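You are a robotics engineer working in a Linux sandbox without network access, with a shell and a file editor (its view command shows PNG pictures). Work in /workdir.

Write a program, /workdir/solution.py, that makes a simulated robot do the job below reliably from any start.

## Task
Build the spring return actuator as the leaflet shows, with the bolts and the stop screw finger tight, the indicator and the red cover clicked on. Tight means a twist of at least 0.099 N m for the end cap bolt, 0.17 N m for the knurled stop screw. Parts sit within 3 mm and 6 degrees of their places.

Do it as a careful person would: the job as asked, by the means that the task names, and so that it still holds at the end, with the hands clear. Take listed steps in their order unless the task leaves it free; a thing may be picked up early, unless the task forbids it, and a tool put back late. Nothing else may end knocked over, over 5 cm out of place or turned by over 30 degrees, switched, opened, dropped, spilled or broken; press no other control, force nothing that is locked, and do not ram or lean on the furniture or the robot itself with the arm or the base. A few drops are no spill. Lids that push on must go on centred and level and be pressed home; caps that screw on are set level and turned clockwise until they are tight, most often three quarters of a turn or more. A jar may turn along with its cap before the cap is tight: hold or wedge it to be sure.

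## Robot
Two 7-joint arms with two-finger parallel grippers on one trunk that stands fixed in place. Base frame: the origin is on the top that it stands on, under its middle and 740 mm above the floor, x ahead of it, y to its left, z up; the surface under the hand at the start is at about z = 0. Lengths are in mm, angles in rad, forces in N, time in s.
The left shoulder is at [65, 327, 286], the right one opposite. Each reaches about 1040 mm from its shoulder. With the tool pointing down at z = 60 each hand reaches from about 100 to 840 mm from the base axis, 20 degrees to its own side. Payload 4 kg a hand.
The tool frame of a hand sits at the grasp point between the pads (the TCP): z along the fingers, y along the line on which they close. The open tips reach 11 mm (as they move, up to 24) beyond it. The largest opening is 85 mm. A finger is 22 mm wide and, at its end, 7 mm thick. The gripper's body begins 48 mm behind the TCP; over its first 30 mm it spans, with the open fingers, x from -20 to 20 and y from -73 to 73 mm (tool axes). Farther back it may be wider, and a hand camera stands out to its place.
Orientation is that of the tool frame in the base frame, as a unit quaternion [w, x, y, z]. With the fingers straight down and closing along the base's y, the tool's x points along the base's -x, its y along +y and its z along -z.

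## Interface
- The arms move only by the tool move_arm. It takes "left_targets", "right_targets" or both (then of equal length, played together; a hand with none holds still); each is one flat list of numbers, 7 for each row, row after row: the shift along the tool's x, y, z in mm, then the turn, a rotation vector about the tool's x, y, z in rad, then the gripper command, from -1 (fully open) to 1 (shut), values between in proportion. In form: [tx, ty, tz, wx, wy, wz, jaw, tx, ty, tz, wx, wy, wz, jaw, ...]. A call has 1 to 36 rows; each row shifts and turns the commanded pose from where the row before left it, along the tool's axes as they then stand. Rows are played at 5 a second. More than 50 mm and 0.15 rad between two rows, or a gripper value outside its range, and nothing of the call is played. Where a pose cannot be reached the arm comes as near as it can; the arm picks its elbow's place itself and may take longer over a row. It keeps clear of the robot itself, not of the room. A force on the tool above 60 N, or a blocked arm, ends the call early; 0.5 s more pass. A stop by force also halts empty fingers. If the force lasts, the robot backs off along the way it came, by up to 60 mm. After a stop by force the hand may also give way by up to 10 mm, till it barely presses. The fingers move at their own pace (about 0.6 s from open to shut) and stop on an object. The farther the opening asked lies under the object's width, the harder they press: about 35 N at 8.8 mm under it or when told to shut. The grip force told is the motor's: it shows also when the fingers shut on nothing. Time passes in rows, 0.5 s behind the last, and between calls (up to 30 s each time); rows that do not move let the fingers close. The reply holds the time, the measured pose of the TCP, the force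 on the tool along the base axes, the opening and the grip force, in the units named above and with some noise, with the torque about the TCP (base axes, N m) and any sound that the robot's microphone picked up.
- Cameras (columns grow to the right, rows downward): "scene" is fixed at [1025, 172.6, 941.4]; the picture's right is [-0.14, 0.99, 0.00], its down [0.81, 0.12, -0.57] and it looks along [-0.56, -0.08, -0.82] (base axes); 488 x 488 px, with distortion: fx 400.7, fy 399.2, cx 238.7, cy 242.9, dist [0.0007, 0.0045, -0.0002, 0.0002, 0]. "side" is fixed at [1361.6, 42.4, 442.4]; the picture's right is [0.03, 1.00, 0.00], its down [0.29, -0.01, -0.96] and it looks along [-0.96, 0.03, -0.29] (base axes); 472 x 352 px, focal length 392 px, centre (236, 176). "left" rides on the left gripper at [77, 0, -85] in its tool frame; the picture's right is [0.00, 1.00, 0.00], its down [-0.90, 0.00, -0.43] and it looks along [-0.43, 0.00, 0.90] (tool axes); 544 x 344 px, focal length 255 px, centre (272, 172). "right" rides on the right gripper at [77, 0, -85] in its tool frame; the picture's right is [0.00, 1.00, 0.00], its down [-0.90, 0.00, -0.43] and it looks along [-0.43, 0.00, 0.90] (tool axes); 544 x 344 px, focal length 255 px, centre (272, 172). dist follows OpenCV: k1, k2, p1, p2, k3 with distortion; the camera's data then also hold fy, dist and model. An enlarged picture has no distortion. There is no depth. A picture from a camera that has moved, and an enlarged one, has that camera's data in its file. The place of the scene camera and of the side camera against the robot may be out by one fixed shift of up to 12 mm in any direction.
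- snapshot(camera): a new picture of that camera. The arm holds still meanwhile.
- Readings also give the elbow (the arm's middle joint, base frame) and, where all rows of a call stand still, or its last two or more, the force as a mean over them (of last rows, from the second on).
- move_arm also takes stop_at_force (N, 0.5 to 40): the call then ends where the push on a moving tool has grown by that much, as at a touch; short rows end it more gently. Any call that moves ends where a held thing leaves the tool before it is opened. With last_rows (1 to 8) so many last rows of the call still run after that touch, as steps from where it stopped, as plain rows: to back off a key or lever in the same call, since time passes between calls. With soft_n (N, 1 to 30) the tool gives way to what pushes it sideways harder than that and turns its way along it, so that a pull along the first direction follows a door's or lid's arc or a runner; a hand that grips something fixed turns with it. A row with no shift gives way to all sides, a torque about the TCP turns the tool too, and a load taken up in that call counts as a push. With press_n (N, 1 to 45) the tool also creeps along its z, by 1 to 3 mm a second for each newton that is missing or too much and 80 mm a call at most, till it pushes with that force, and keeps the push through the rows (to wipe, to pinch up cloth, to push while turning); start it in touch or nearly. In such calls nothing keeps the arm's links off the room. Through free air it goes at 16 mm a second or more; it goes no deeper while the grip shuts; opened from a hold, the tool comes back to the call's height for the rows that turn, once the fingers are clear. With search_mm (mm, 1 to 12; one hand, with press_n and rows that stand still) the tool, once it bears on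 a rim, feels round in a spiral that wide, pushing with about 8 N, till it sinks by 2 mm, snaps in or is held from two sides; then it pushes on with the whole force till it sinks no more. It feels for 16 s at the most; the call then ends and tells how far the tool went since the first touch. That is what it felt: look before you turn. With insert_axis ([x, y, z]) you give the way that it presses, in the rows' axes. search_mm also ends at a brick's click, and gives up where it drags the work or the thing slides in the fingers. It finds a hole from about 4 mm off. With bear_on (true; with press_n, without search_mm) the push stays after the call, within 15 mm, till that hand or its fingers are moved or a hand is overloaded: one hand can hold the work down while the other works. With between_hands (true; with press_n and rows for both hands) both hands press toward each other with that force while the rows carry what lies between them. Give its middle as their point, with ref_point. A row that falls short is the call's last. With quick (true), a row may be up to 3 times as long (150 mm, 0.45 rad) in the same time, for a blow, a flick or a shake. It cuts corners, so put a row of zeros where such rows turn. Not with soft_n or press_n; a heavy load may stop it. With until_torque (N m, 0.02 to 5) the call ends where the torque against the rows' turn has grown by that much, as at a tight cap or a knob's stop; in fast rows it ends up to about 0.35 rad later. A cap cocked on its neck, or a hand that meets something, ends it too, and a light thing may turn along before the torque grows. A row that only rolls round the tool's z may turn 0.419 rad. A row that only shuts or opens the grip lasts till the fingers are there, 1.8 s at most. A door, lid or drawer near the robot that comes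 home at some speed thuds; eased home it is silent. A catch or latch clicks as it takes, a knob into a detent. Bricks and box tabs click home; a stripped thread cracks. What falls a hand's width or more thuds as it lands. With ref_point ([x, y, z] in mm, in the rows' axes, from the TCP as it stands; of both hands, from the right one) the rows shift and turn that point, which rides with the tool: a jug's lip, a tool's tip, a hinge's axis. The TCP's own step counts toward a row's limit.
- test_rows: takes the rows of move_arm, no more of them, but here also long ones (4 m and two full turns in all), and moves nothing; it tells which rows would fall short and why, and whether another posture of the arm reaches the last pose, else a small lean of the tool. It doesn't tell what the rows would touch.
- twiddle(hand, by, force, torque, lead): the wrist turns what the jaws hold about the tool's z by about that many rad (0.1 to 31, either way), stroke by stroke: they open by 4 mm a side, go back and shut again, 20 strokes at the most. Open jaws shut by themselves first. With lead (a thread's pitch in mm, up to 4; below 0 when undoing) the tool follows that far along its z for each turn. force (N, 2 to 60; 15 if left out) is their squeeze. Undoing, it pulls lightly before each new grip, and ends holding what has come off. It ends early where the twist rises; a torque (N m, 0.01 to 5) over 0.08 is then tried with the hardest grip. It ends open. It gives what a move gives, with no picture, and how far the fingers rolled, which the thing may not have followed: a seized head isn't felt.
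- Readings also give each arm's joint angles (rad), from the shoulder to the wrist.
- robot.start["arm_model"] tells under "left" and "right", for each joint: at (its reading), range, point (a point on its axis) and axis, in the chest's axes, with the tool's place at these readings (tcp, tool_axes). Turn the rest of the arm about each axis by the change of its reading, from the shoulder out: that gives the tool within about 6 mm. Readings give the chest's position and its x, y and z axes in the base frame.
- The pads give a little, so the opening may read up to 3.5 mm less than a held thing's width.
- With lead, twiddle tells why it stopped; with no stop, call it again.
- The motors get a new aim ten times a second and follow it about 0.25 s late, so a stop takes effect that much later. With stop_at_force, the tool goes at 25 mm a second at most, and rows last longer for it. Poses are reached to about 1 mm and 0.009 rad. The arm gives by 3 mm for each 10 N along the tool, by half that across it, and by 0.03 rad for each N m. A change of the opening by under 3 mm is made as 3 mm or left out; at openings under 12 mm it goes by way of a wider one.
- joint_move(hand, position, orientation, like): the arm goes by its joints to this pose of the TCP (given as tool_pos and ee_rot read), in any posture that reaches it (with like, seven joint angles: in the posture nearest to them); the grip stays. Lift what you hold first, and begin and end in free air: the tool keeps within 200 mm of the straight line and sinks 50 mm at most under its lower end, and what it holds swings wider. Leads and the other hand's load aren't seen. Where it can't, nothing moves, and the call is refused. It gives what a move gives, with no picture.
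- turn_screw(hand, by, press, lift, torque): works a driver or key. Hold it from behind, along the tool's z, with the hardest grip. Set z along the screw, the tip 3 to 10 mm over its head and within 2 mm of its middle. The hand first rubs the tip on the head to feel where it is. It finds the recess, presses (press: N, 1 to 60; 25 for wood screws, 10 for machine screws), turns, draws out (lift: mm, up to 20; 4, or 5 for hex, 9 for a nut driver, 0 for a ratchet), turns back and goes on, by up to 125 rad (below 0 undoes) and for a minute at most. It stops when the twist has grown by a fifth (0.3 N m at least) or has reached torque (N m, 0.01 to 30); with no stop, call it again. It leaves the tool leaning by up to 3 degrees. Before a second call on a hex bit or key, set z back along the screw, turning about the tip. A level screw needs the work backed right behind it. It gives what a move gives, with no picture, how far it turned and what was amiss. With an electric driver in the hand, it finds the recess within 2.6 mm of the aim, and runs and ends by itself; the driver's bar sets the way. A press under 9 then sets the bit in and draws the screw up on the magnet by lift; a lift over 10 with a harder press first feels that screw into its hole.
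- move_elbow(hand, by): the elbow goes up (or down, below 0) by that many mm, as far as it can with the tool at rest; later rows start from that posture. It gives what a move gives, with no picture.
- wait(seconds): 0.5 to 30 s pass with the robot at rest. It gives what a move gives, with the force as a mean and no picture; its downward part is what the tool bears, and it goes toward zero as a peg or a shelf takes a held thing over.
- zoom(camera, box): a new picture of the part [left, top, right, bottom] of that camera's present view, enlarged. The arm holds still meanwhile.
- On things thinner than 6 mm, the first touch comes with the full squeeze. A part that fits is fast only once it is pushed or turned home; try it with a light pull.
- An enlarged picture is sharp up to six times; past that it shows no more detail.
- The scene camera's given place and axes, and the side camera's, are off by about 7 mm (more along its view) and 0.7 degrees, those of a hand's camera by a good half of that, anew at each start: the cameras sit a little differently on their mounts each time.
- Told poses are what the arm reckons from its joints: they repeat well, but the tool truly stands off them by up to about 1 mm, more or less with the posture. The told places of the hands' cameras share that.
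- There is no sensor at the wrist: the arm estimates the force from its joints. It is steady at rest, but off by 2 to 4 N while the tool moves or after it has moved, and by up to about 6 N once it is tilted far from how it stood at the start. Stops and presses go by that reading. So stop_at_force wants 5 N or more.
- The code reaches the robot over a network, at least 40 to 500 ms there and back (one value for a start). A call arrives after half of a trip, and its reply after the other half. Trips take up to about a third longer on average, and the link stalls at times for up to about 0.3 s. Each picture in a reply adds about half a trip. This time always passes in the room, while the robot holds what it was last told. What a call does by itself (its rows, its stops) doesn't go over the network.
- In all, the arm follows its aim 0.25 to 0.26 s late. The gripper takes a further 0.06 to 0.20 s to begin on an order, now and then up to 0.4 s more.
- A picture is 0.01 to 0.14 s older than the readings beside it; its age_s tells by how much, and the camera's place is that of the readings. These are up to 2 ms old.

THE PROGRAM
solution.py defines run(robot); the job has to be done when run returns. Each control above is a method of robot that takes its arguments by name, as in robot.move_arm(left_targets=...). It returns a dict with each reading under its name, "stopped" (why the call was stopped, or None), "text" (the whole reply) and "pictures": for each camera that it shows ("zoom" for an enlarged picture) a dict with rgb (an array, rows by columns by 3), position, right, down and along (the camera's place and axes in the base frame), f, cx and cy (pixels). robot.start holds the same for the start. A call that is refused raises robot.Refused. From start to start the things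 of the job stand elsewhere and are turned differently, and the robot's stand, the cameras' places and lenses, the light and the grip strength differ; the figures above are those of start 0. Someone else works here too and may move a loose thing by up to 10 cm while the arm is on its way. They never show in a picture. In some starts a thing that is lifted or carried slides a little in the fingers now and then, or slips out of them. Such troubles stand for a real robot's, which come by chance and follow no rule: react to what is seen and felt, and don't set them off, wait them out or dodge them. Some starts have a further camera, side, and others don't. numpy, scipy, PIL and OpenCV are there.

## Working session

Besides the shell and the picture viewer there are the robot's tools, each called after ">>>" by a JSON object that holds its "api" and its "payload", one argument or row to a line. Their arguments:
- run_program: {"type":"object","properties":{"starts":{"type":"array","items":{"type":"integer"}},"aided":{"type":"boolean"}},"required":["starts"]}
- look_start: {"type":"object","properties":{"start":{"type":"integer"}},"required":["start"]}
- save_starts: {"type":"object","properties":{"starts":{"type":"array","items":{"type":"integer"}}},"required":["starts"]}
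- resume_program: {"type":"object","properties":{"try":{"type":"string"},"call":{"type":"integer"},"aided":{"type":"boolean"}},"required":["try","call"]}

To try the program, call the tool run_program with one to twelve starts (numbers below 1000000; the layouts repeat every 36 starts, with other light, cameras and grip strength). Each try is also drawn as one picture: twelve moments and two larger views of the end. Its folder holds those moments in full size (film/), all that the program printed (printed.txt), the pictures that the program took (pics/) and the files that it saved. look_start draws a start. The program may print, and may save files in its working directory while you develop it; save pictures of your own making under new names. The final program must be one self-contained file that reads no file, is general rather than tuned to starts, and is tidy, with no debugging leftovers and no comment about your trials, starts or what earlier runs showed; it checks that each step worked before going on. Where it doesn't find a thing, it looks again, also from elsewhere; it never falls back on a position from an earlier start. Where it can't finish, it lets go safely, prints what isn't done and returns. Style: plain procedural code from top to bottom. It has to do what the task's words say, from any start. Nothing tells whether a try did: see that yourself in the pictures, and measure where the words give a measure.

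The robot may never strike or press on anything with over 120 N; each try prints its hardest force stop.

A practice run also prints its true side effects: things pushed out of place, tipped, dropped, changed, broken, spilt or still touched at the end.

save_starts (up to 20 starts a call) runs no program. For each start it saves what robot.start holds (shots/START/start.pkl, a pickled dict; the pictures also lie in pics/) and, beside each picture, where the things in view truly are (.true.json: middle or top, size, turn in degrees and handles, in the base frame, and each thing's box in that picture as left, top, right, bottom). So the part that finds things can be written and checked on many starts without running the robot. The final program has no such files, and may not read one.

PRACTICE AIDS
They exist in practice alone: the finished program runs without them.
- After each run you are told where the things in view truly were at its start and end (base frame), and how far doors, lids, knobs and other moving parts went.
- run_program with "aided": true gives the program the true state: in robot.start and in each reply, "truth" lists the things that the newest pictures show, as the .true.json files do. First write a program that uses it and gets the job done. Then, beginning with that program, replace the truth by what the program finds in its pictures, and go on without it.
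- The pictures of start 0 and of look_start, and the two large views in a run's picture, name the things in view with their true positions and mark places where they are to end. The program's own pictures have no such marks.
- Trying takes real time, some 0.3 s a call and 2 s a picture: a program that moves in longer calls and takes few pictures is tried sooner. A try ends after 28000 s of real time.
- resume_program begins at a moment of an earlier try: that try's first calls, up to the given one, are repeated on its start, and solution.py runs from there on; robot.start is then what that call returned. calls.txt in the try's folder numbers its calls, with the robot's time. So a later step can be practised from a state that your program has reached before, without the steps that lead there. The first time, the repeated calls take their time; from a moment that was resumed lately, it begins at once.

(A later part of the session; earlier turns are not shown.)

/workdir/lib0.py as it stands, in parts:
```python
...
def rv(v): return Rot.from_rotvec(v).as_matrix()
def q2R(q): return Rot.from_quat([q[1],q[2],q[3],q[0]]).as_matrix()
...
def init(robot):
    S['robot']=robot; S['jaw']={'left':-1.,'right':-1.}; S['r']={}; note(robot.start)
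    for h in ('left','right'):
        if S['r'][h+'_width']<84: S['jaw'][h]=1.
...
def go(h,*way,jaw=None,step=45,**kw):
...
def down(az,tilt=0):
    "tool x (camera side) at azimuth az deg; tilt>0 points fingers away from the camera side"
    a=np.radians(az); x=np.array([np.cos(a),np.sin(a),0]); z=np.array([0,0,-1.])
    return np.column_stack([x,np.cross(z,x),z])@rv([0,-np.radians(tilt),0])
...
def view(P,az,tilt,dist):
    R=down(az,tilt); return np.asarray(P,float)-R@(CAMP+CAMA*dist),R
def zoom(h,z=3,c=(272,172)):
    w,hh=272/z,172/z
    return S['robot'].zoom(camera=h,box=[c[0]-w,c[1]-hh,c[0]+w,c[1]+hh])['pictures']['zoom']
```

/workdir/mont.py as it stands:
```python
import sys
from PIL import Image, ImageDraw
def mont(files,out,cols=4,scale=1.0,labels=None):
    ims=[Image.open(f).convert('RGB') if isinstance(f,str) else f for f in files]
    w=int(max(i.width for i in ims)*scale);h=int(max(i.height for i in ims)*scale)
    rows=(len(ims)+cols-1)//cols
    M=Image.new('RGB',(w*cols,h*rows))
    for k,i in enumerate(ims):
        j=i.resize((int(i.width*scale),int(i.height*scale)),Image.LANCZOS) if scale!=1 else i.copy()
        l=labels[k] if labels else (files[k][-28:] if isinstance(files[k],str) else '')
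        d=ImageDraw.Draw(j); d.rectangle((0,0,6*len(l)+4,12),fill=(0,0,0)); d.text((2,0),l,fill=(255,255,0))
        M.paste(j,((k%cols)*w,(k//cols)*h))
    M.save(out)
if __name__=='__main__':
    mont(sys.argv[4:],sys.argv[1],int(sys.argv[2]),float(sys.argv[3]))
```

View /workdir/v/a.png

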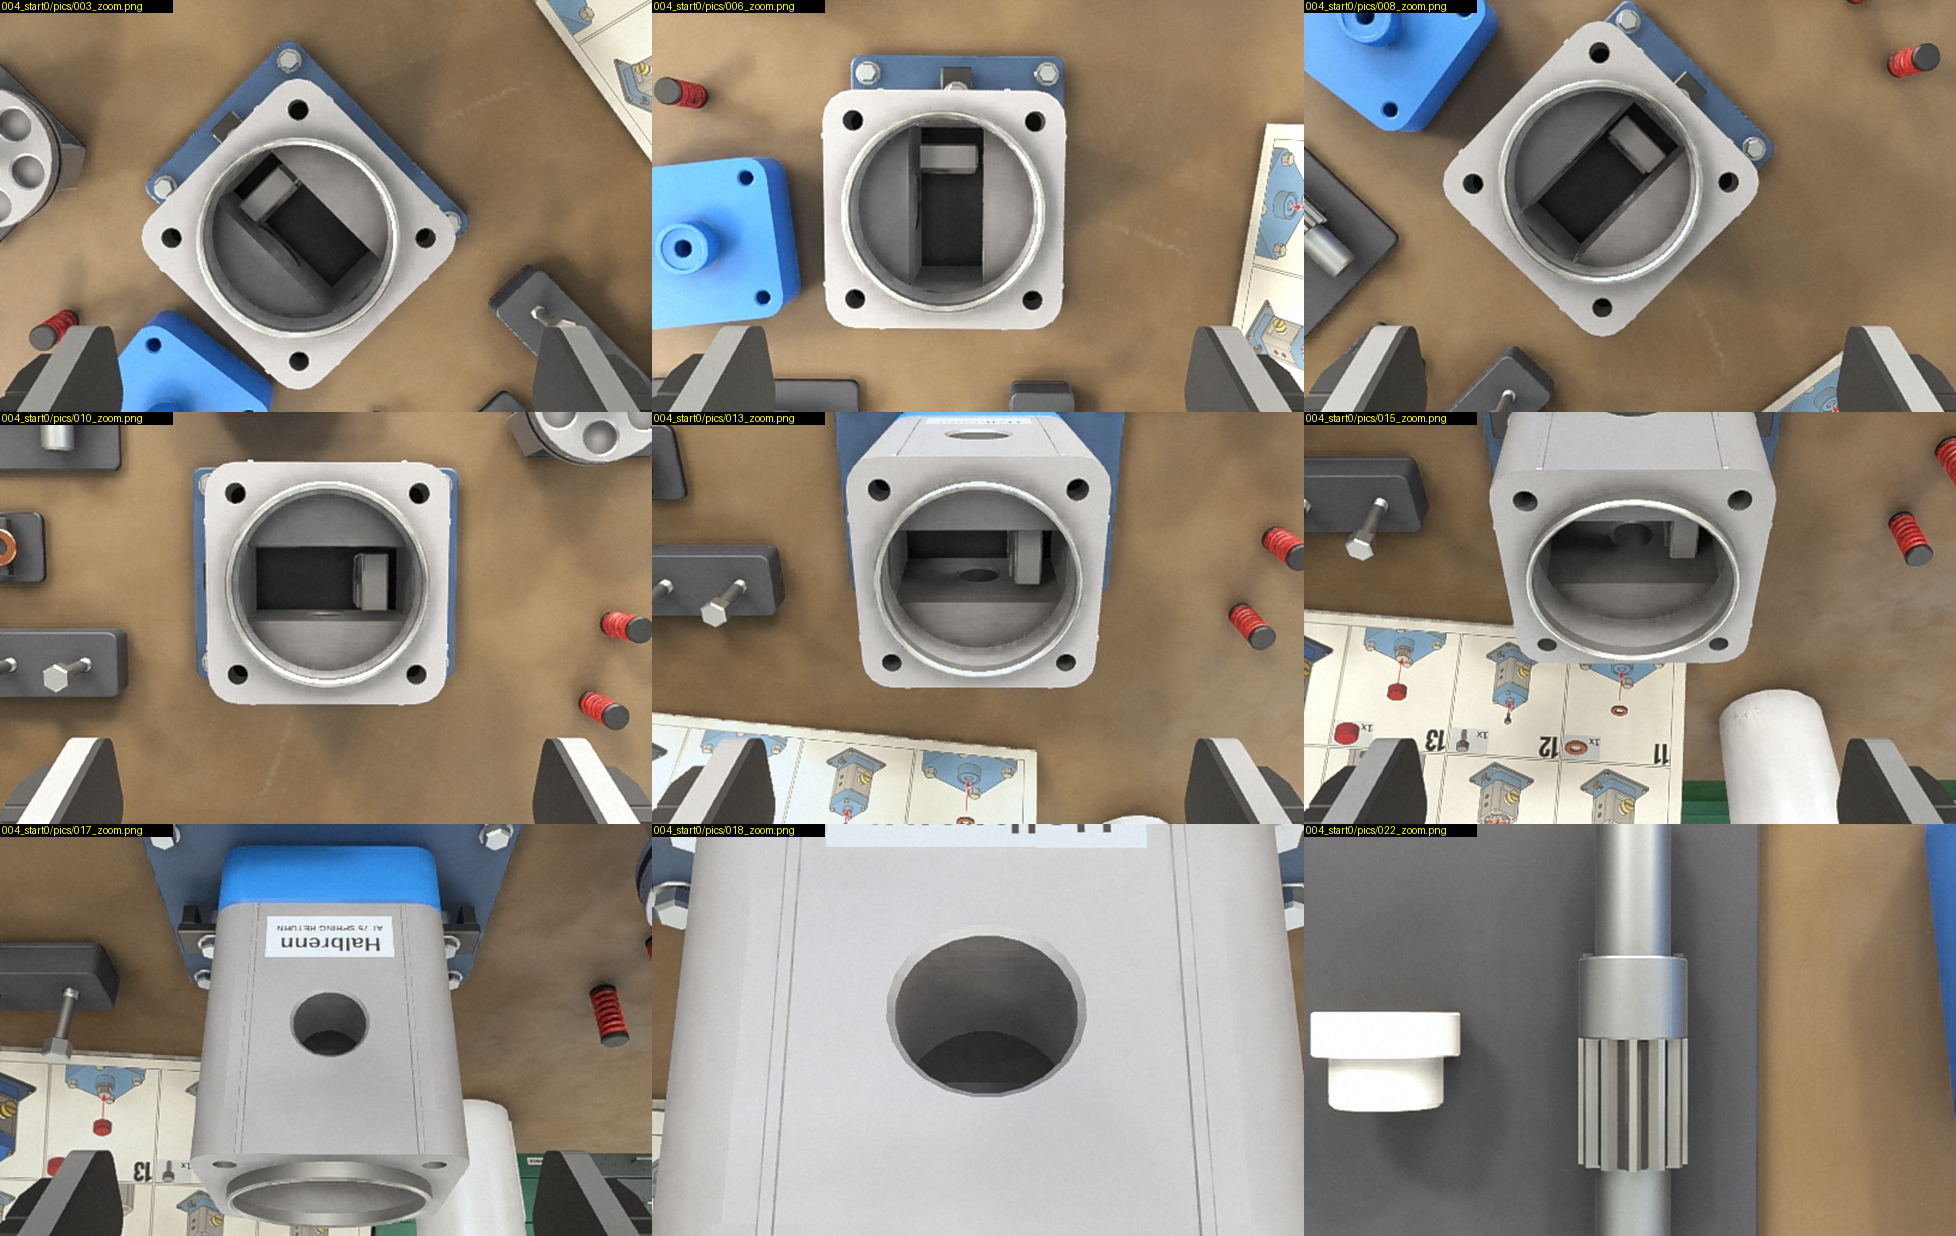

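View /workdir/v/b.png

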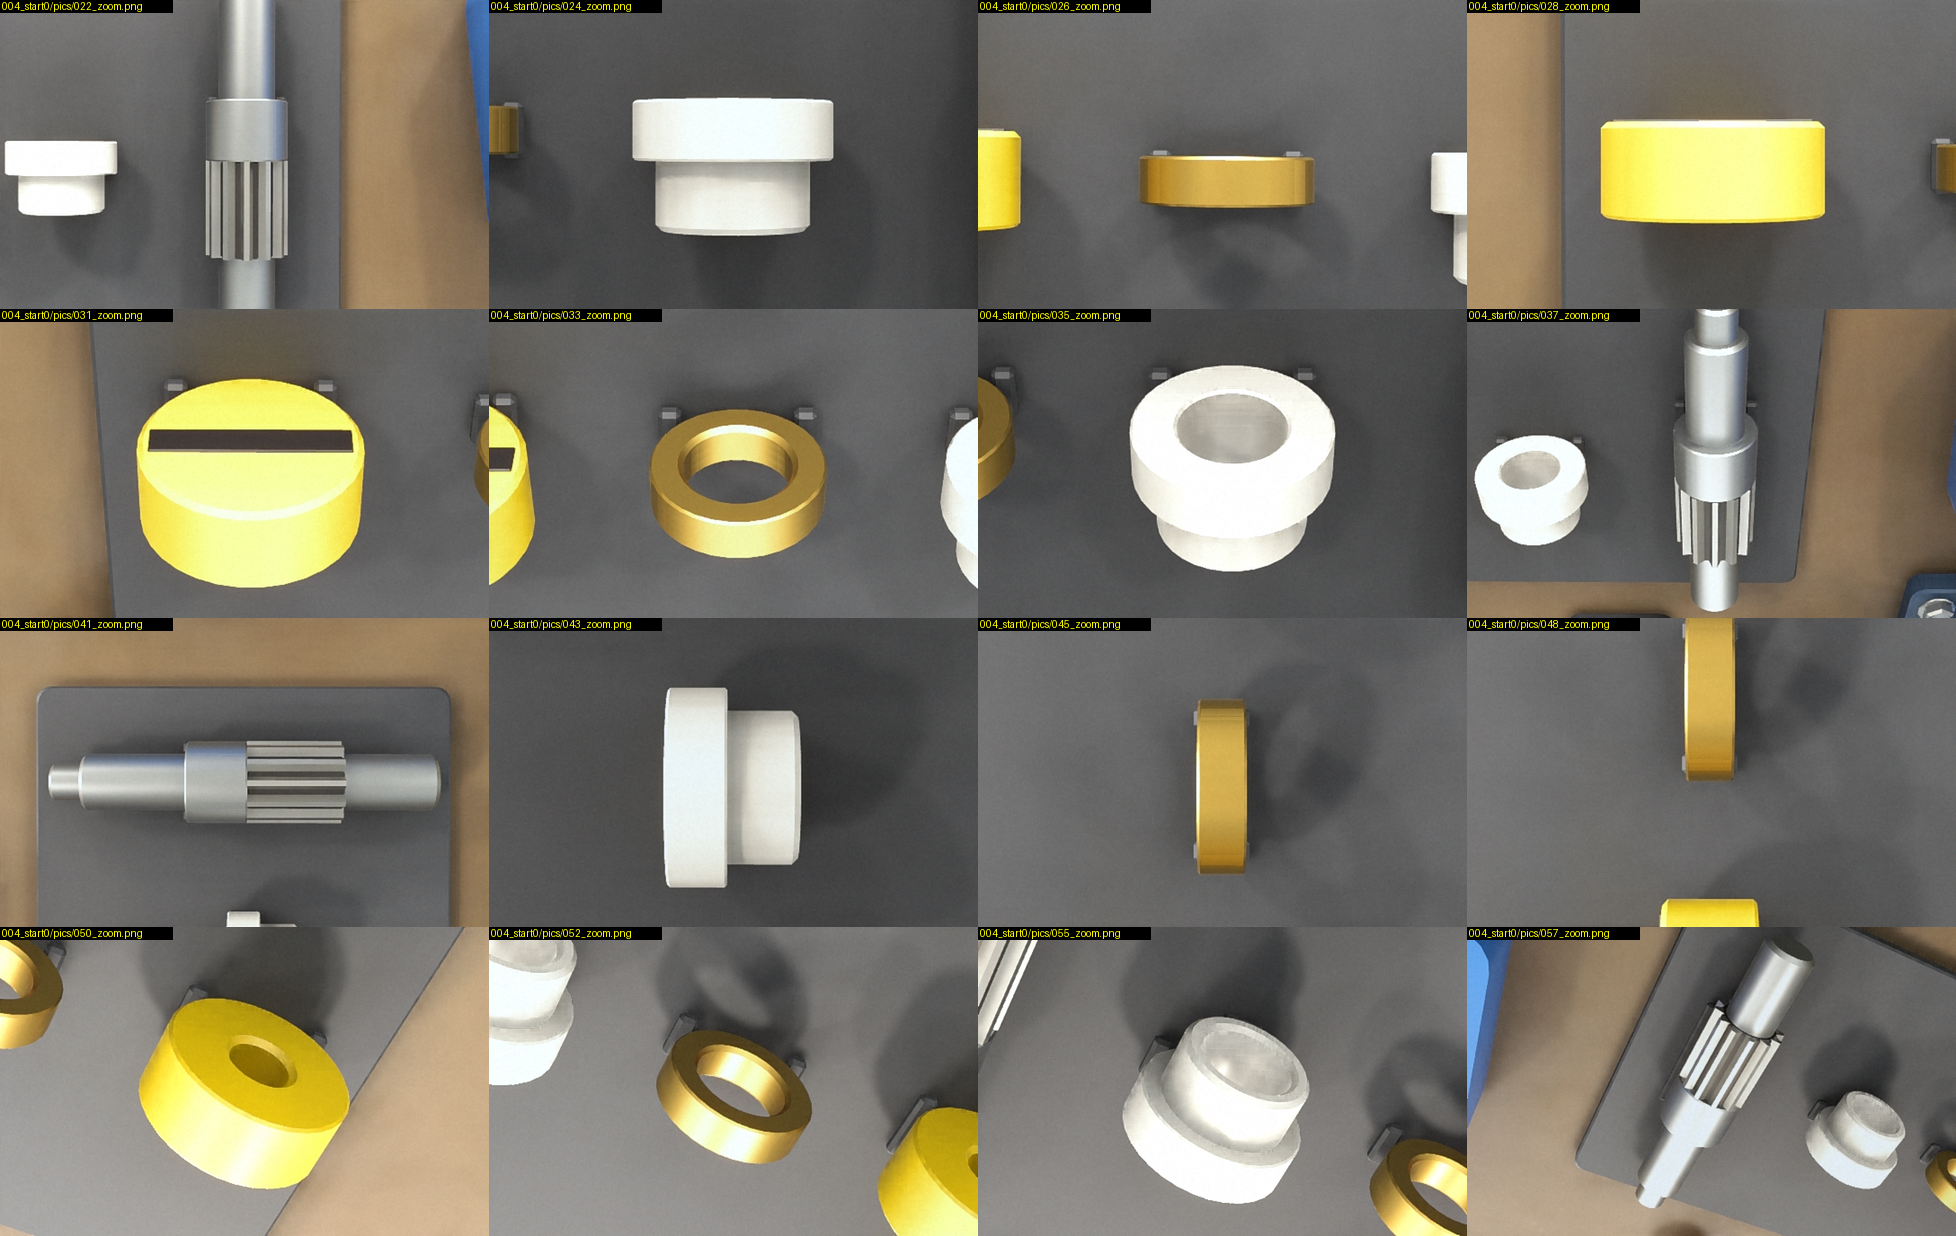

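```bash
cd /workdir
cat lib0.py > solution.py; cat >> solution.py <<'E'
def run(robot):
    init(robot)
    U=np.array([1,1,0])/2**.5;V=np.array([-1,1,0])/2**.5
    def F(u,v,z): return np.array([573,219,0])+u*U+v*V+[0,0,z]
    for c in ((370,152),(338,182),(364,186),(385,190),(410,196),(440,202),(322,216),(372,226),(403,226),(432,235)):
        robot.zoom(camera='side',box=[c[0]-24,c[1]-18,c[0]+24,c[1]+18])
    r=go('right',([330,-330,350],None))
    h='left'
    def see(P,az,tilt,d,z): go(h,view(P,az,tilt,d)); zoom(h,z)
    see(F(40,118,16),225,-25,230,6)
    see(F(40,118,16),315,10,230,6)
    see(F(57,190,40),315,10,230,2)
    see(F(34,190,50),315,-25,230,5)
    see([497,115,35],315,-25,230,2.5)
    see([497,115,35],315,20,230,2.5)
    see([625,140,5],315,-25,230,5)
    see([625,140,5],315,15,230,5)
    see([675,385,10],315,-15,230,4)
    see([675,385,10],270,-5,230,4)
    go(h,([450,100,260],down(315,0)))
    see([334,34,60],315,-25,230,3)
    see([334,34,60],315,30,230,2.3)
    see([334,34,60],360,30,230,2.3)
    see([334,34,60],400,20,260,2.3)
    see([381,-96,20],360,20,230,5)
    see([381,-96,30],360,-25,230,5)
    see([250,-50,10],360,-25,300,1.5)
    see([138,4,17],380,0,260,2.3)
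E
```

```text
(no output)
```

>>> {"api": "run_program", "payload": {
  "starts": [0]
}}

```text
start 0: the program ran to its end; ended at 44 s after 48 calls; force stops 0; side effects: none; picture: runs/005_start0/film.png
truly, at the start (base frame, mm): actuator pinion middle [573.0, 219.0, 19.0], turned 45.0 degrees; pinion bush middle [610.0, 264.0, 23.0], turned 45.0 degrees; thrust collar middle [651.0, 297.0, 21.0], turned 45.0 degrees; actuator piston middle [334.0, 34.0, 51.0], turned 74.0 degrees; return spring middle [358.0, -152.0, 19.0], turned 172.0 degrees; return spring middle [182.0, 138.0, 19.0], turned 29.0 degrees; return spring middle [211.0, 93.0, 19.0], turned 28.0 degrees; return spring middle [381.0, -96.0, 19.0], turned 130.0 degrees; return spring middle [442.0, 43.0, 19.0], turned 138.0 degrees; return spring middle [274.0, -160.0, 19.0], turned -136.0 degrees; end cap seal middle [138.0, 4.0, 17.0], turned 45.0 degrees; actuator end cap middle [497.0, 115.0, 26.0], turned -38.0 degrees; sealing washer middle [518.0, 331.0, 16.0], turned 45.0 degrees; indicator cap middle [689.0, 335.0, 25.0], turned 45.0 degrees; end cap bolt middle [430.0, 345.0, 34.0], turned 45.0 degrees; end cap bolt middle [462.0, 378.0, 34.0], turned 45.0 degrees
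truly, at the end (base frame, mm): actuator pinion middle [573.0, 219.0, 19.0], turned 45.0 degrees; pinion bush middle [610.0, 264.0, 23.0], turned 45.0 degrees; thrust collar middle [651.0, 297.0, 21.0], turned 45.0 degrees; actuator piston middle [334.0, 34.0, 51.0], turned 74.0 degrees; return spring middle [358.0, -152.0, 19.0], turned 172.0 degrees; return spring middle [182.0, 138.0, 19.0], turned 29.0 degrees; return spring middle [211.0, 93.0, 19.0], turned 28.0 degrees; return spring middle [381.0, -96.0, 19.0], turned 130.0 degrees; return spring middle [442.0, 43.0, 19.0], turned 138.0 degrees; return spring middle [274.0, -160.0, 19.0], turned -136.0 degrees; end cap seal middle [138.0, 4.0, 17.0], turned 45.0 degrees; actuator end cap middle [497.0, 115.0, 26.0], turned -38.0 degrees; sealing washer middle [518.0, 331.0, 16.0], turned 45.0 degrees; indicator cap middle [689.0, 335.0, 25.0], turned 45.0 degrees; end cap bolt middle [430.0, 345.0, 34.0], turned 45.0 degrees; end cap bolt middle [462.0, 378.0, 34.0], turned 45.0 degrees
23, 2.152, 0.278, 0.572, 0.89] F [2.3, 1.3, -1.3] w 85.2 t 13.8 []
left go [474.6 137.4 155.4] err [-0.3  0.3 -0. ] [-0.001  0.     0.001] q [2.822, -0.421, 2.421, 2.149, 0.267, 0.284, 0.241] F [-0.2, 1.0, -1.8] w 85.2 t 16.1 []
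left go [541.3  70.7 142.6] err [-16.6  17.1   2.8] [-0.142 -0.134  0.002] q [3.058, -1.206, 1.662, 1.306, 1.127, 1.721, -0.429] F [-0.7, 0.1, 0.7] w 85.2 t 18.9 []
left go [602.6 162.4 125.4] err [0.5 0.1 0.8] [ 0.004  0.003 -0.004] q [2.543, -1.307, 1.51, 1.796, 1.487, 1.175, -0.452] F [0.3, -1.5, -0.6] w 85.2 t 20.8 []
left go [662.5 102.5 117.6] err [-17.3  17.7   2.4] [-0.139 -0.142  0.003] q [3.058, -1.29, 1.709, 0.983, 1.257, 1.677, -0.105] F [0.1, 1.0, -0.7] w 85.2 t 22.8 []
left go [667.7 392.3 134.1] err [ 0.3  0.8 -0.7] [-0.005  0.003 -0.006] q [2.33, -1.33, 1.513, 1.347, 1.281, 1.424, 0.236] F [0.8, -1.9, -0.2] w 85.2 t 25.2 []
left go [675.  373.6 134. ] err [ 0.1 -0.6 -0.9] [-0.    0.    0.01] q [2.545, -1.332, 1.539, 1.079, 1.297, 1.667, 1.054] F [-1.1, 1.3, -1.2] w 85.2 t 27.3 []
left go [450. 100. 260.] err [-2.2  0.6 -0.7] [-0.001 -0.002 -0.003] q [2.866, -0.813, 1.634, 1.574, 0.817, 1.522, -0.464] F [-0.2, 0.1, -0.9] w 85.2 t 30.2 []
left go [311.6  56.4 180.4] err [-0.1  0.4 -0.2] [ 0.003 -0.006  0.003] q [2.768, -0.49, 1.576, 2.386, 1.227, 0.665, -1.286] F [1.1, -0.5, -1.2] w 85.2 t 31.9 []
left go [390.9 -22.9 155.1] err [-50.2  49.8  15.1] [-0.428 -0.424 -0.001] q [3.063, -0.855, 1.656, 1.937, 0.972, 1.223, -0.955] F [-1.6, -0.1, -0.5] w 85.2 t 33.5 []
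left go [414.4  34.  155.1] err [-67.1  -5.4  15.2] [-0.228 -0.547 -0.707] q [3.056, -0.866, 1.669, 1.904, 0.948, 1.237, -0.96] F [-0.5, 0.2, -0.2] w 85.2 t 34.6 []
left go [398.4  88.1 188.6] err [ 0.2 -0.4  0.4] [0.004 0.003 0.002] q [2.784, -0.822, 1.887, 1.714, 0.457, 1.189, -1.672] F [-1.0, 0.8, -3.2] w 85.2 t 37.7 []
left go [443.7 -96.  127.6] err [-24.5  99.8  33.5] [ 0.001 -0.003  0.378] q [3.06, -1.22, 1.587, 1.436, 0.88, 1.543, -1.737] F [-0.8, 1.5, 1.1] w 85.2 t 39.9 []
left go [349.3 -96.  150.4] err [70.1 98.6 11. ] [-0.149  0.763  0.358] q [3.063, -1.215, 1.59, 1.44, 0.885, 1.538, -1.742] F [0.4, 1.8, -0.4] w 85.2 t 41.1 []
left go [218.9 -50.  200.4] err [197.5  52.4 -38.3] [-0.151  0.744  0.359] q [3.061, -1.215, 1.571, 1.464, 0.906, 1.536, -1.768] F [0.2, 1.3, 0.2] w 85.2 t 42.2 []
left go [171.   16.  166.6] err [164.6  -7.7  -2.2] [-0.091  0.196  0.019] q [3.058, -1.087, 1.56, 1.77, 0.906, 1.377, -2.012] F [-0.4, 1.4, -1.3] w 85.2 t 43.8 []
```

```bash
cd /workdir; F=(runs/005_start0/pics/*zoom.png); python3 mont.py v/a.png 4 1 ${F[@]:0:10};  python3 mont.py v/b.png 4 0.9 ${F[@]:10:14}; head -6 runs/005_start0/printed.txt
```

```text
right go [ 330. -330.  350.] err [-0.1 -0.1 -0.5] [ 0.002  0.    -0.   ] q [0.581, -0.129, 0.51, 1.826, 0.061, 1.429, 3.06] F [1.7, 0.8, -0.3] w 85.2 t 5.1 []
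left go [540.3 353.2 136.4] err [-0.4 -1.  -0.4] [ 0.002  0.005 -0.   ] q [2.407, -1.148, 1.908, 1.276, 0.656, 1.569, 1.965] F [0.5, 0.6, -0.2] w 85.2 t 7.2 []
left go [548.3 300.3 132.8] err [0.4 0.2 1.4] [-0.    -0.006  0.009] q [2.834, -0.784, 2.447, 1.484, 0.592, 1.234, 0.25] F [-0.5, 0.7, -1.7] w 85.2 t 10.6 []
left go [509.4 363.2 156.8] err [-0.6  1.2 -0.6] [-0.004 -0.001 -0.008] q [2.639, -0.681, 2.386, 1.625, 0.588, 1.208, 0.356] F [0.5, -0.9, 0.7] w 85.2 t 11.9 []
left go [440.3 399.8 170.4] err [ 0.9 -0.8  0.4] [0.004 0.001 0.002] q [1.714, -0.574, 1.923, 2.152, 0.278, 0.572, 0.89] F [2.3, 1.3, -1.3] w 85.2 t 13.8 []
left go [474.6 137.4 155.4] err [-0.3  0.3 -0. ] [-0.001  0.     0.001] q [2.822, -0.421, 2.421, 2.149, 0.267, 0.284, 0.241] F [-0.2, 1.0, -1.8] w 85.2 t 16.1 []
```

View /workdir/v/a.png

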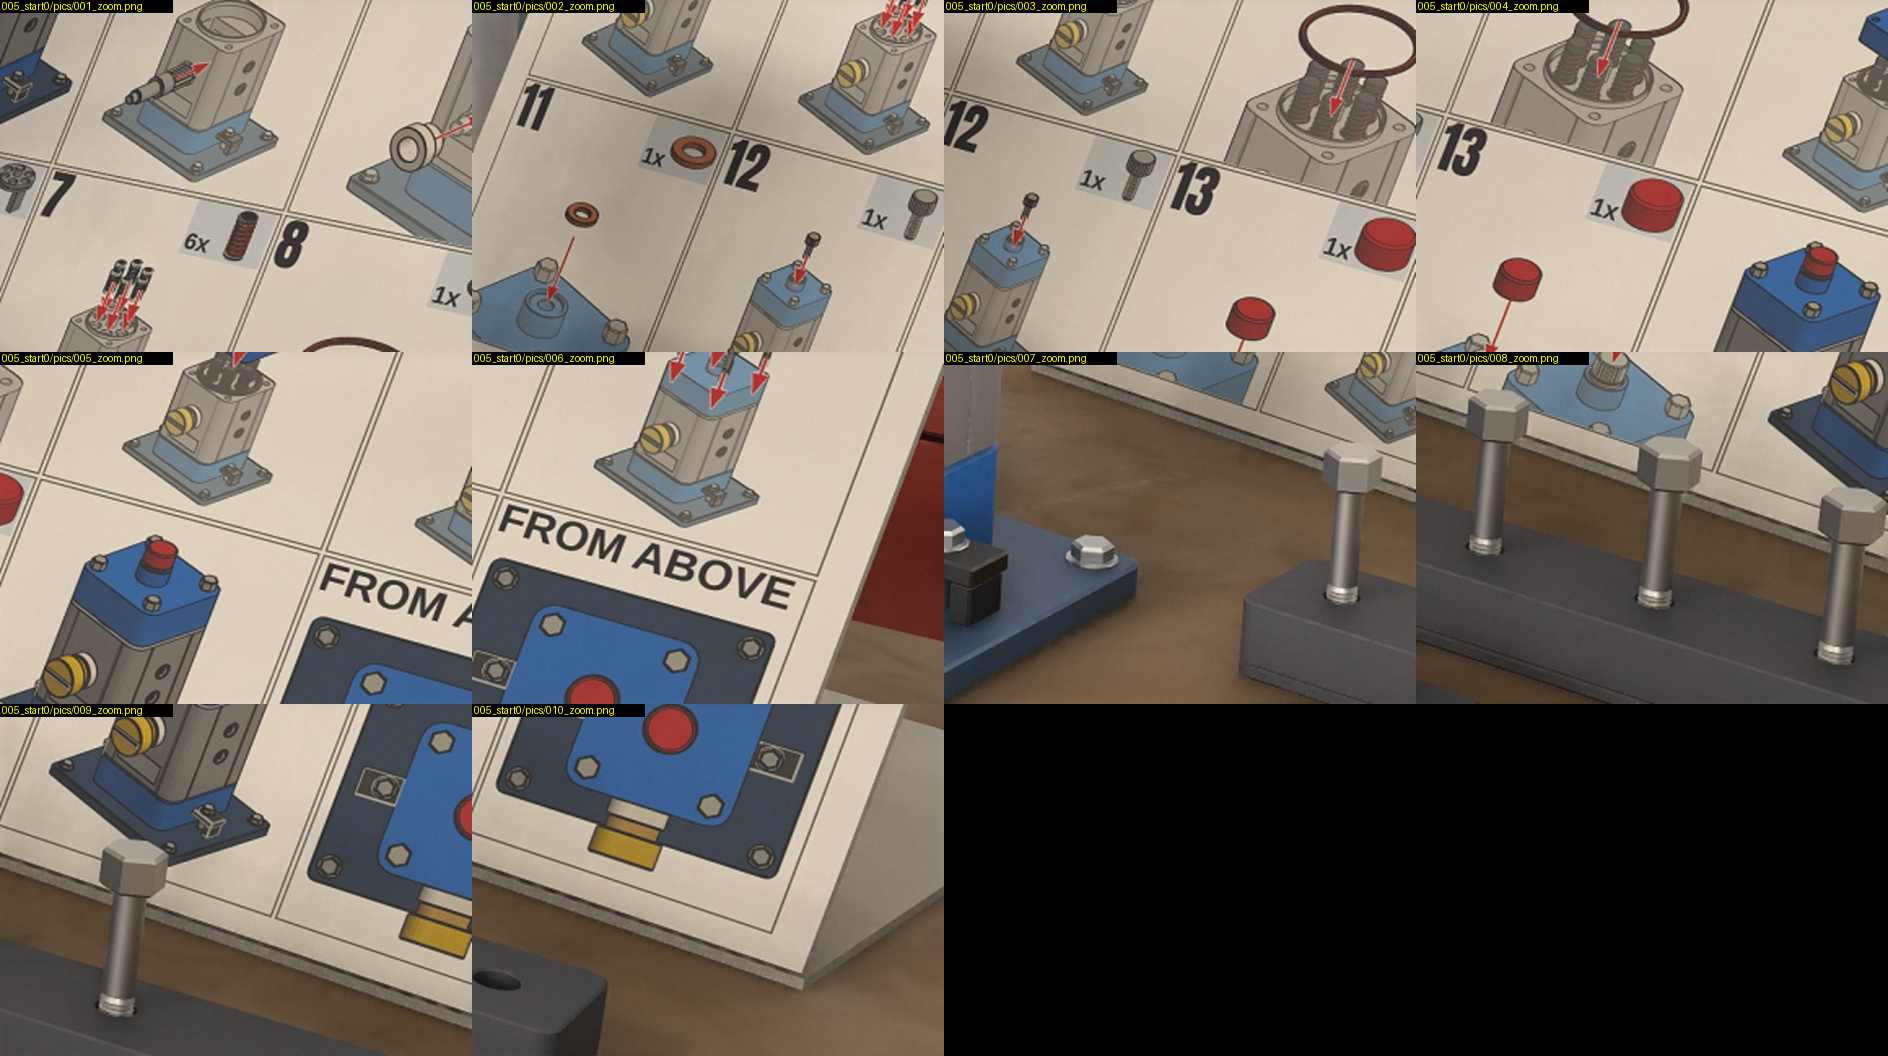

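View /workdir/v/b.png

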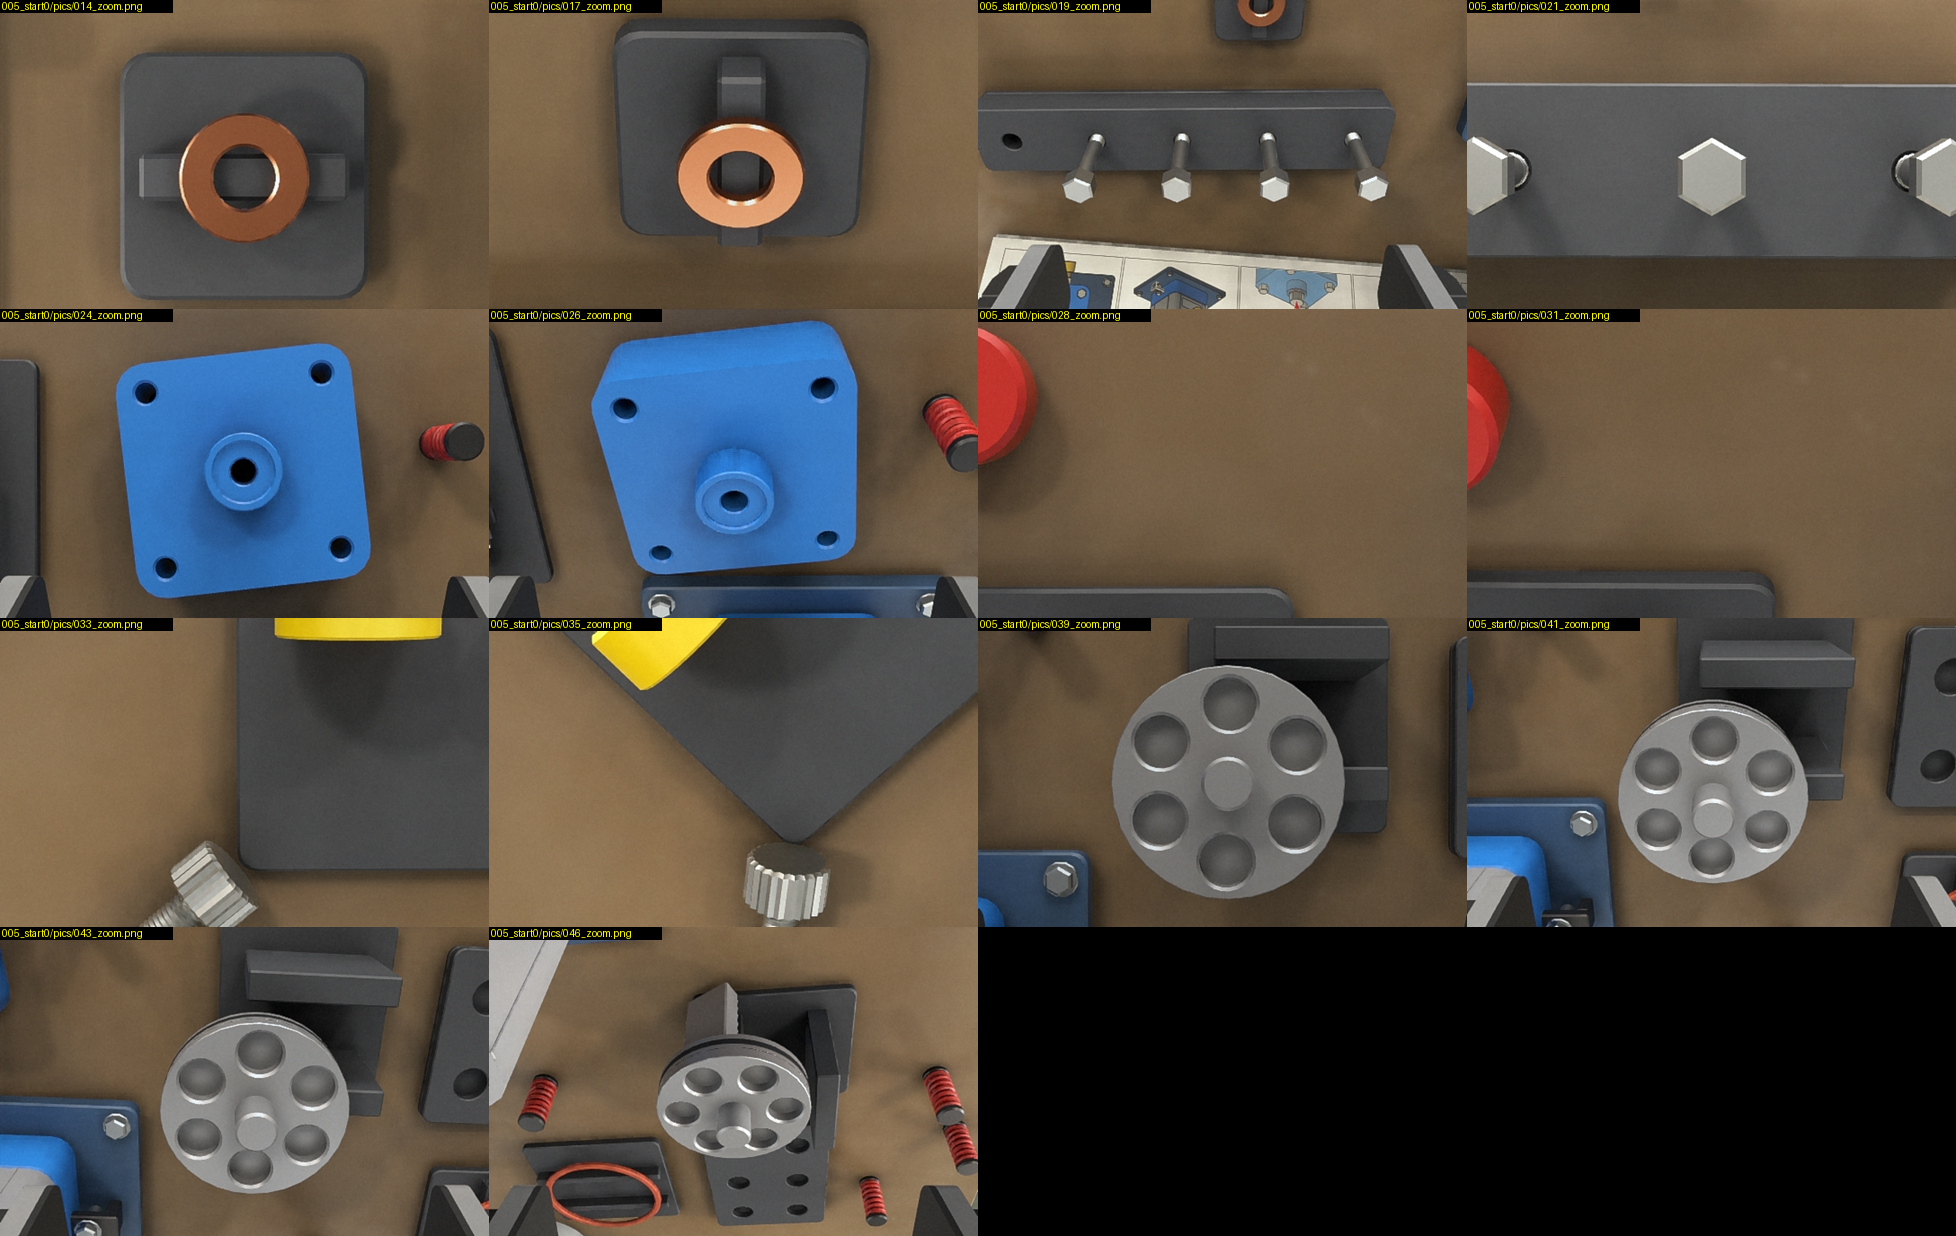

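```bash
cd /workdir
python3 - <<'E'
import pickle,numpy as np
from lib0 import *
for s in range(20):
    d=pickle.load(open(f'shots/{s}/start.pkl','rb'))
    o=[]
    for h in ('left','right'):
        p=d['pictures'][h];R=q2R(d[h+'_ee_rot'])
        o.append(f"{p['rgb'].shape[:2]} f{p['f']} c{p['cx']},{p['cy']} {np.round(R.T@(p['position']-d[h+'_tool_pos']),1)} {np.round(R.T@p['along'],3)} {p.get('dist','')}")
    p=d['pictures']['scene']
    print(s,o[0],'|',o[1][:20],'|',p['rgb'].shape[:2],p['f'],p.get('model'),d['left_width'],d['left_joint angles'][:3])
E
```

```text
0 (344, 544) f254.8 c272.0,172.0 [ 76.9   0.6 -84. ] [-0.432 -0.001  0.902]  | (344, 544) f254.8 c2 | (488, 488) 400.7 radial 85.2 [2.091, -0.702, 1.344]
1 (344, 544) f254.8 c272.0,172.0 [ 77.3   0.3 -84.2] [-0.43  -0.     0.903]  | (344, 544) f254.8 c2 | (488, 488) 584.2 radial 85.3 [2.194, -0.616, 1.222]
2 (344, 544) f254.8 c272.0,172.0 [ 77.2   0.1 -83.8] [-0.431  0.001  0.902]  | (344, 544) f254.8 c2 | (488, 488) 665.1 radial 85.2 [0.058, 0.223, 0.614]
3 (344, 544) f254.8 c272.0,172.0 [ 76.4  -0.2 -83.8] [-0.43   0.001  0.903]  | (344, 544) f254.8 c2 | (488, 488) 665.1 radial 85.1 [2.065, -0.675, 1.307]
4 (344, 544) f254.8 c272.0,172.0 [ 76.4   0.1 -83.8] [-0.43  -0.001  0.903]  | (344, 544) f254.8 c2 | (488, 488) 448.6 radial 85.2 [0.286, 0.236, 0.707]
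5 (344, 544) f254.8 c272.0,172.0 [ 77.9   0.6 -83.5] [-0.431 -0.     0.902]  | (344, 544) f254.8 c2 | (488, 488) 544.5 radial 85.1 [-0.112, 0.262, 0.487]
6 (344, 544) f254.8 c272.0,172.0 [ 77.   -0.4 -83.9] [-0.431  0.001  0.902]  | (344, 544) f254.8 c2 | (488, 488) 431.4 radial 85.2 [0.061, 0.251, 0.607]
7 (344, 544) f254.8 c272.0,172.0 [ 77.   -0.4 -83.7] [-0.43  -0.001  0.903]  | (344, 544) f254.8 c2 | (488, 488) 410.4 radial 85.1 [1.939, -0.504, 1.372]
8 (344, 544) f254.8 c272.0,172.0 [ 76.5   0.2 -84.1] [-0.432 -0.     0.902]  | (344, 544) f254.8 c2 | (488, 488) 559.8 radial 85.0 [0.435, 0.288, 0.976]
9 (344, 544) f254.8 c272.0,172.0 [ 77.2   0.4 -84. ] [-0.43   0.002  0.903]  | (344, 544) f254.8 c2 | (488, 488) 638.1 radial 85.3 [1.789, -0.503, 1.276]
10 (344, 544) f254.8 c272.0,172.0 [ 76.9   0.5 -83.6] [-0.43   0.001  0.903]  | (344, 544) f254.8 c2 | (488, 488) 567.5 radial 85.3 [0.394, 0.284, 0.89]
11 (344, 544) f254.8 c272.0,172.0 [ 76.3  -0.1 -84.1] [-0.43   0.001  0.903]  | (344, 544) f254.8 c2 | (488, 488) 515.8 radial 85.2 [0.169, 0.152, 0.73]
12 (344, 544) f254.8 c272.0,172.0 [ 76.4   0.  -83.7] [-0.432  0.001  0.902]  | (344, 544) f254.8 c2 | (488, 488) 445.8 radial 85.2 [0.459, 0.281, 1.026]
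13 (344, 544) f254.8 c272.0,172.0 [ 76.9   0.4 -83.9] [-0.429 -0.001  0.903]  | (344, 544) f254.8 c2 | (488, 488) 559.2 radial 85.0 [0.119, 0.079, -0.157]
14 (344, 544) f254.8 c272.0,172.0 [ 77.1   0.6 -83.9] [-0.429  0.001  0.903]  | (344, 544) f254.8 c2 | (488, 488) 366.7 radial 85.3 [1.95, -0.689, 1.199]
15 (344, 544) f254.8 c272.0,172.0 [ 76.7   0.2 -84. ] [-0.431  0.     0.902]  | (344, 544) f254.8 c2 | (488, 488) 665.1 radial 85.1 [-0.742, 0.492, -1.337]
16 (344, 544) f254.8 c272.0,172.0 [ 77.5   0.  -83.4] [-0.43  -0.003  0.903]  | (344, 544) f254.8 c2 | (488, 488) 493.0 radial 85.1 [0.103, 0.22, 0.7]
17 (344, 544) f254.8 c272.0,172.0 [ 76.1  -0.2 -84.1] [-0.43   0.001  0.903]  | (344, 544) f254.8 c2 | (488, 488) 508.4 radial 85.1 [0.431, 0.305, 1.059]
18 (344, 544) f254.8 c272.0,172.0 [ 76.4   0.3 -84. ] [-0.43   0.     0.903]  | (344, 544) f254.8 c2 | (488, 488) 494.4 radial 85.3 [1.911, -0.627, 1.286]
19 (344, 544) f254.8 c272.0,172.0 [ 76.1  -0.4 -84. ] [-0.429  0.002  0.903]  | (344, 544) f254.8 c2 | (488, 488) 438.6 radial 85.2 [0.363, 0.199, 0.97]
```

```bash
cd /workdir; python3 - <<'E'
import pickle,numpy as np,itertools
from lib0 import *
d=pickle.load(open('shots/0/start.pkl','rb'))
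ax=[np.array([0,0,1.]),np.array([0,1.,0])]*4
for h in ('left','right'):
    m=d['arm_model'][h]; q=m['at']; R=np.eye(3); sg=[]
    for i in range(7):
        s=np.dot(R@ax[i],m['axis'][i]); sg.append(round(s,3)); R=R@rv(ax[i]*np.sign(s)*q[i])
    print(h,sg); print(np.round(R.T@np.array(m['tool_axes']).T,2))
    P=np.array(m['point']); print(np.linalg.norm(P[3]-P[1]),np.linalg.norm(P[5]-P[3]),np.linalg.norm(m['tcp']-P[5]))
for s in range(20):
    d=pickle.load(open(f'shots/{s}/start.pkl','rb'))
    print(s,d['arm_model']['left']['point'][0],d['arm_model']['right']['point'][0],d['left_joint angles'],d['right_joint angles'][:3])
E
```

```text
left [np.float64(-1.0), np.float64(1.0), np.float64(1.0), np.float64(1.0), np.float64(1.0), np.float64(1.0), np.float64(1.0)]
[[-1. -0. -0.]
 [ 0. -1.  0.]
 [-0.  0.  1.]]
420.8461951829908 314.37192940846353 309.5004038769578
right [np.float64(1.0), np.float64(1.0), np.float64(-1.0), np.float64(1.0), np.float64(-1.0), np.float64(1.0), np.float64(-1.0)]
[[-1.  0. -0.]
 [-0. -1.  0.]
 [-0.  0.  1.]]
420.82461905169 314.44931229055027 309.5005815826523
0 [60.0, 330.0, -128.3] [60.0, -330.0, -128.3] [2.091, -0.702, 1.344, 1.669, 0.684, 1.641, 2.384] [0.635, 0.281, -0.147]
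1 [60.0, 330.0, -128.3] [60.0, -330.0, -128.3] [2.194, -0.616, 1.222, 1.665, 0.581, 1.689, 2.176] [0.782, 0.323, 0.0]
2 [60.0, 330.0, -128.3] [60.0, -330.0, -128.3] [0.058, 0.223, 0.614, 1.623, -0.131, 1.337, -2.566] [0.812, 0.34, 0.023]
3 [60.0, 330.0, -128.3] [60.0, -330.0, -128.3] [2.065, -0.675, 1.307, 1.602, 0.658, 1.709, 2.419] [0.639, 0.283, -0.131]
4 [60.0, 330.0, -128.3] [60.0, -330.0, -128.3] [0.286, 0.236, 0.707, 1.449, -0.152, 1.513, -2.726] [0.77, 0.309, 0.002]
5 [60.0, 330.0, -128.3] [60.0, -330.0, -128.3] [-0.112, 0.262, 0.487, 1.477, -0.122, 1.431, -2.541] [0.857, 0.394, 0.016]
6 [60.0, 330.0, -128.3] [60.0, -330.0, -128.3] [0.061, 0.251, 0.607, 1.491, -0.143, 1.445, -2.594] [0.82, 0.337, 0.035]
7 [60.0, 330.0, -128.3] [60.0, -330.0, -128.3] [1.939, -0.504, 1.372, 1.478, 0.499, 1.749, 2.644] [0.529, 0.443, -0.168]
8 [60.0, 330.0, -128.3] [60.0, -330.0, -128.3] [0.435, 0.288, 0.976, 1.574, -0.241, 1.407, -2.581] [0.866, 0.419, 0.016]
9 [60.0, 330.0, -128.3] [60.0, -330.0, -128.3] [1.789, -0.503, 1.276, 1.51, 0.489, 1.765, 2.693] [0.733, 0.3, -0.047]
10 [60.0, 330.0, -128.3] [60.0, -330.0, -128.3] [0.394, 0.284, 0.89, 1.379, -0.22, 1.58, -2.67] [0.436, 0.386, -0.223]
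11 [60.0, 330.0, -128.3] [60.0, -330.0, -128.3] [0.169, 0.152, 0.73, 1.4, -0.101, 1.627, -2.595] [0.909, 0.476, 0.017]
12 [60.0, 330.0, -128.3] [60.0, -330.0, -128.3] [0.459, 0.281, 1.026, 1.41, -0.239, 1.581, -2.594] [0.866, 0.447, -0.009]
13 [60.0, 330.0, -128.3] [60.0, -330.0, -128.3] [0.119, 0.079, -0.157, 1.576, 0.014, 1.487, 2.866] [0.508, 0.452, -0.213]
14 [60.0, 330.0, -128.3] [60.0, -330.0, -128.3] [1.95, -0.689, 1.199, 1.606, 0.648, 1.773, 2.447] [0.681, 0.291, -0.091]
15 [60.0, 330.0, -128.3] [60.0, -330.0, -128.3] [-0.742, 0.492, -1.337, 1.459, 0.478, 1.56, 2.571] [0.569, 0.269, -0.195]
16 [60.0, 330.0, -128.3] [60.0, -330.0, -128.3] [0.103, 0.22, 0.7, 1.571, -0.143, 1.405, -2.532] [0.864, 0.424, -0.009]
17 [60.0, 330.0, -128.3] [60.0, -330.0, -128.3] [0.431, 0.305, 1.059, 1.285, -0.265, 1.696, -2.569] [0.799, 0.349, 0.005]
18 [60.0, 330.0, -128.3] [60.0, -330.0, -128.3] [1.911, -0.627, 1.286, 1.66, 0.6, 1.662, 2.515] [0.764, 0.332, -0.028]
19 [60.0, 330.0, -128.3] [60.0, -330.0, -128.3] [0.363, 0.199, 0.97, 1.363, -0.166, 1.663, -2.559] [0.703, 0.319, -0.084]
```

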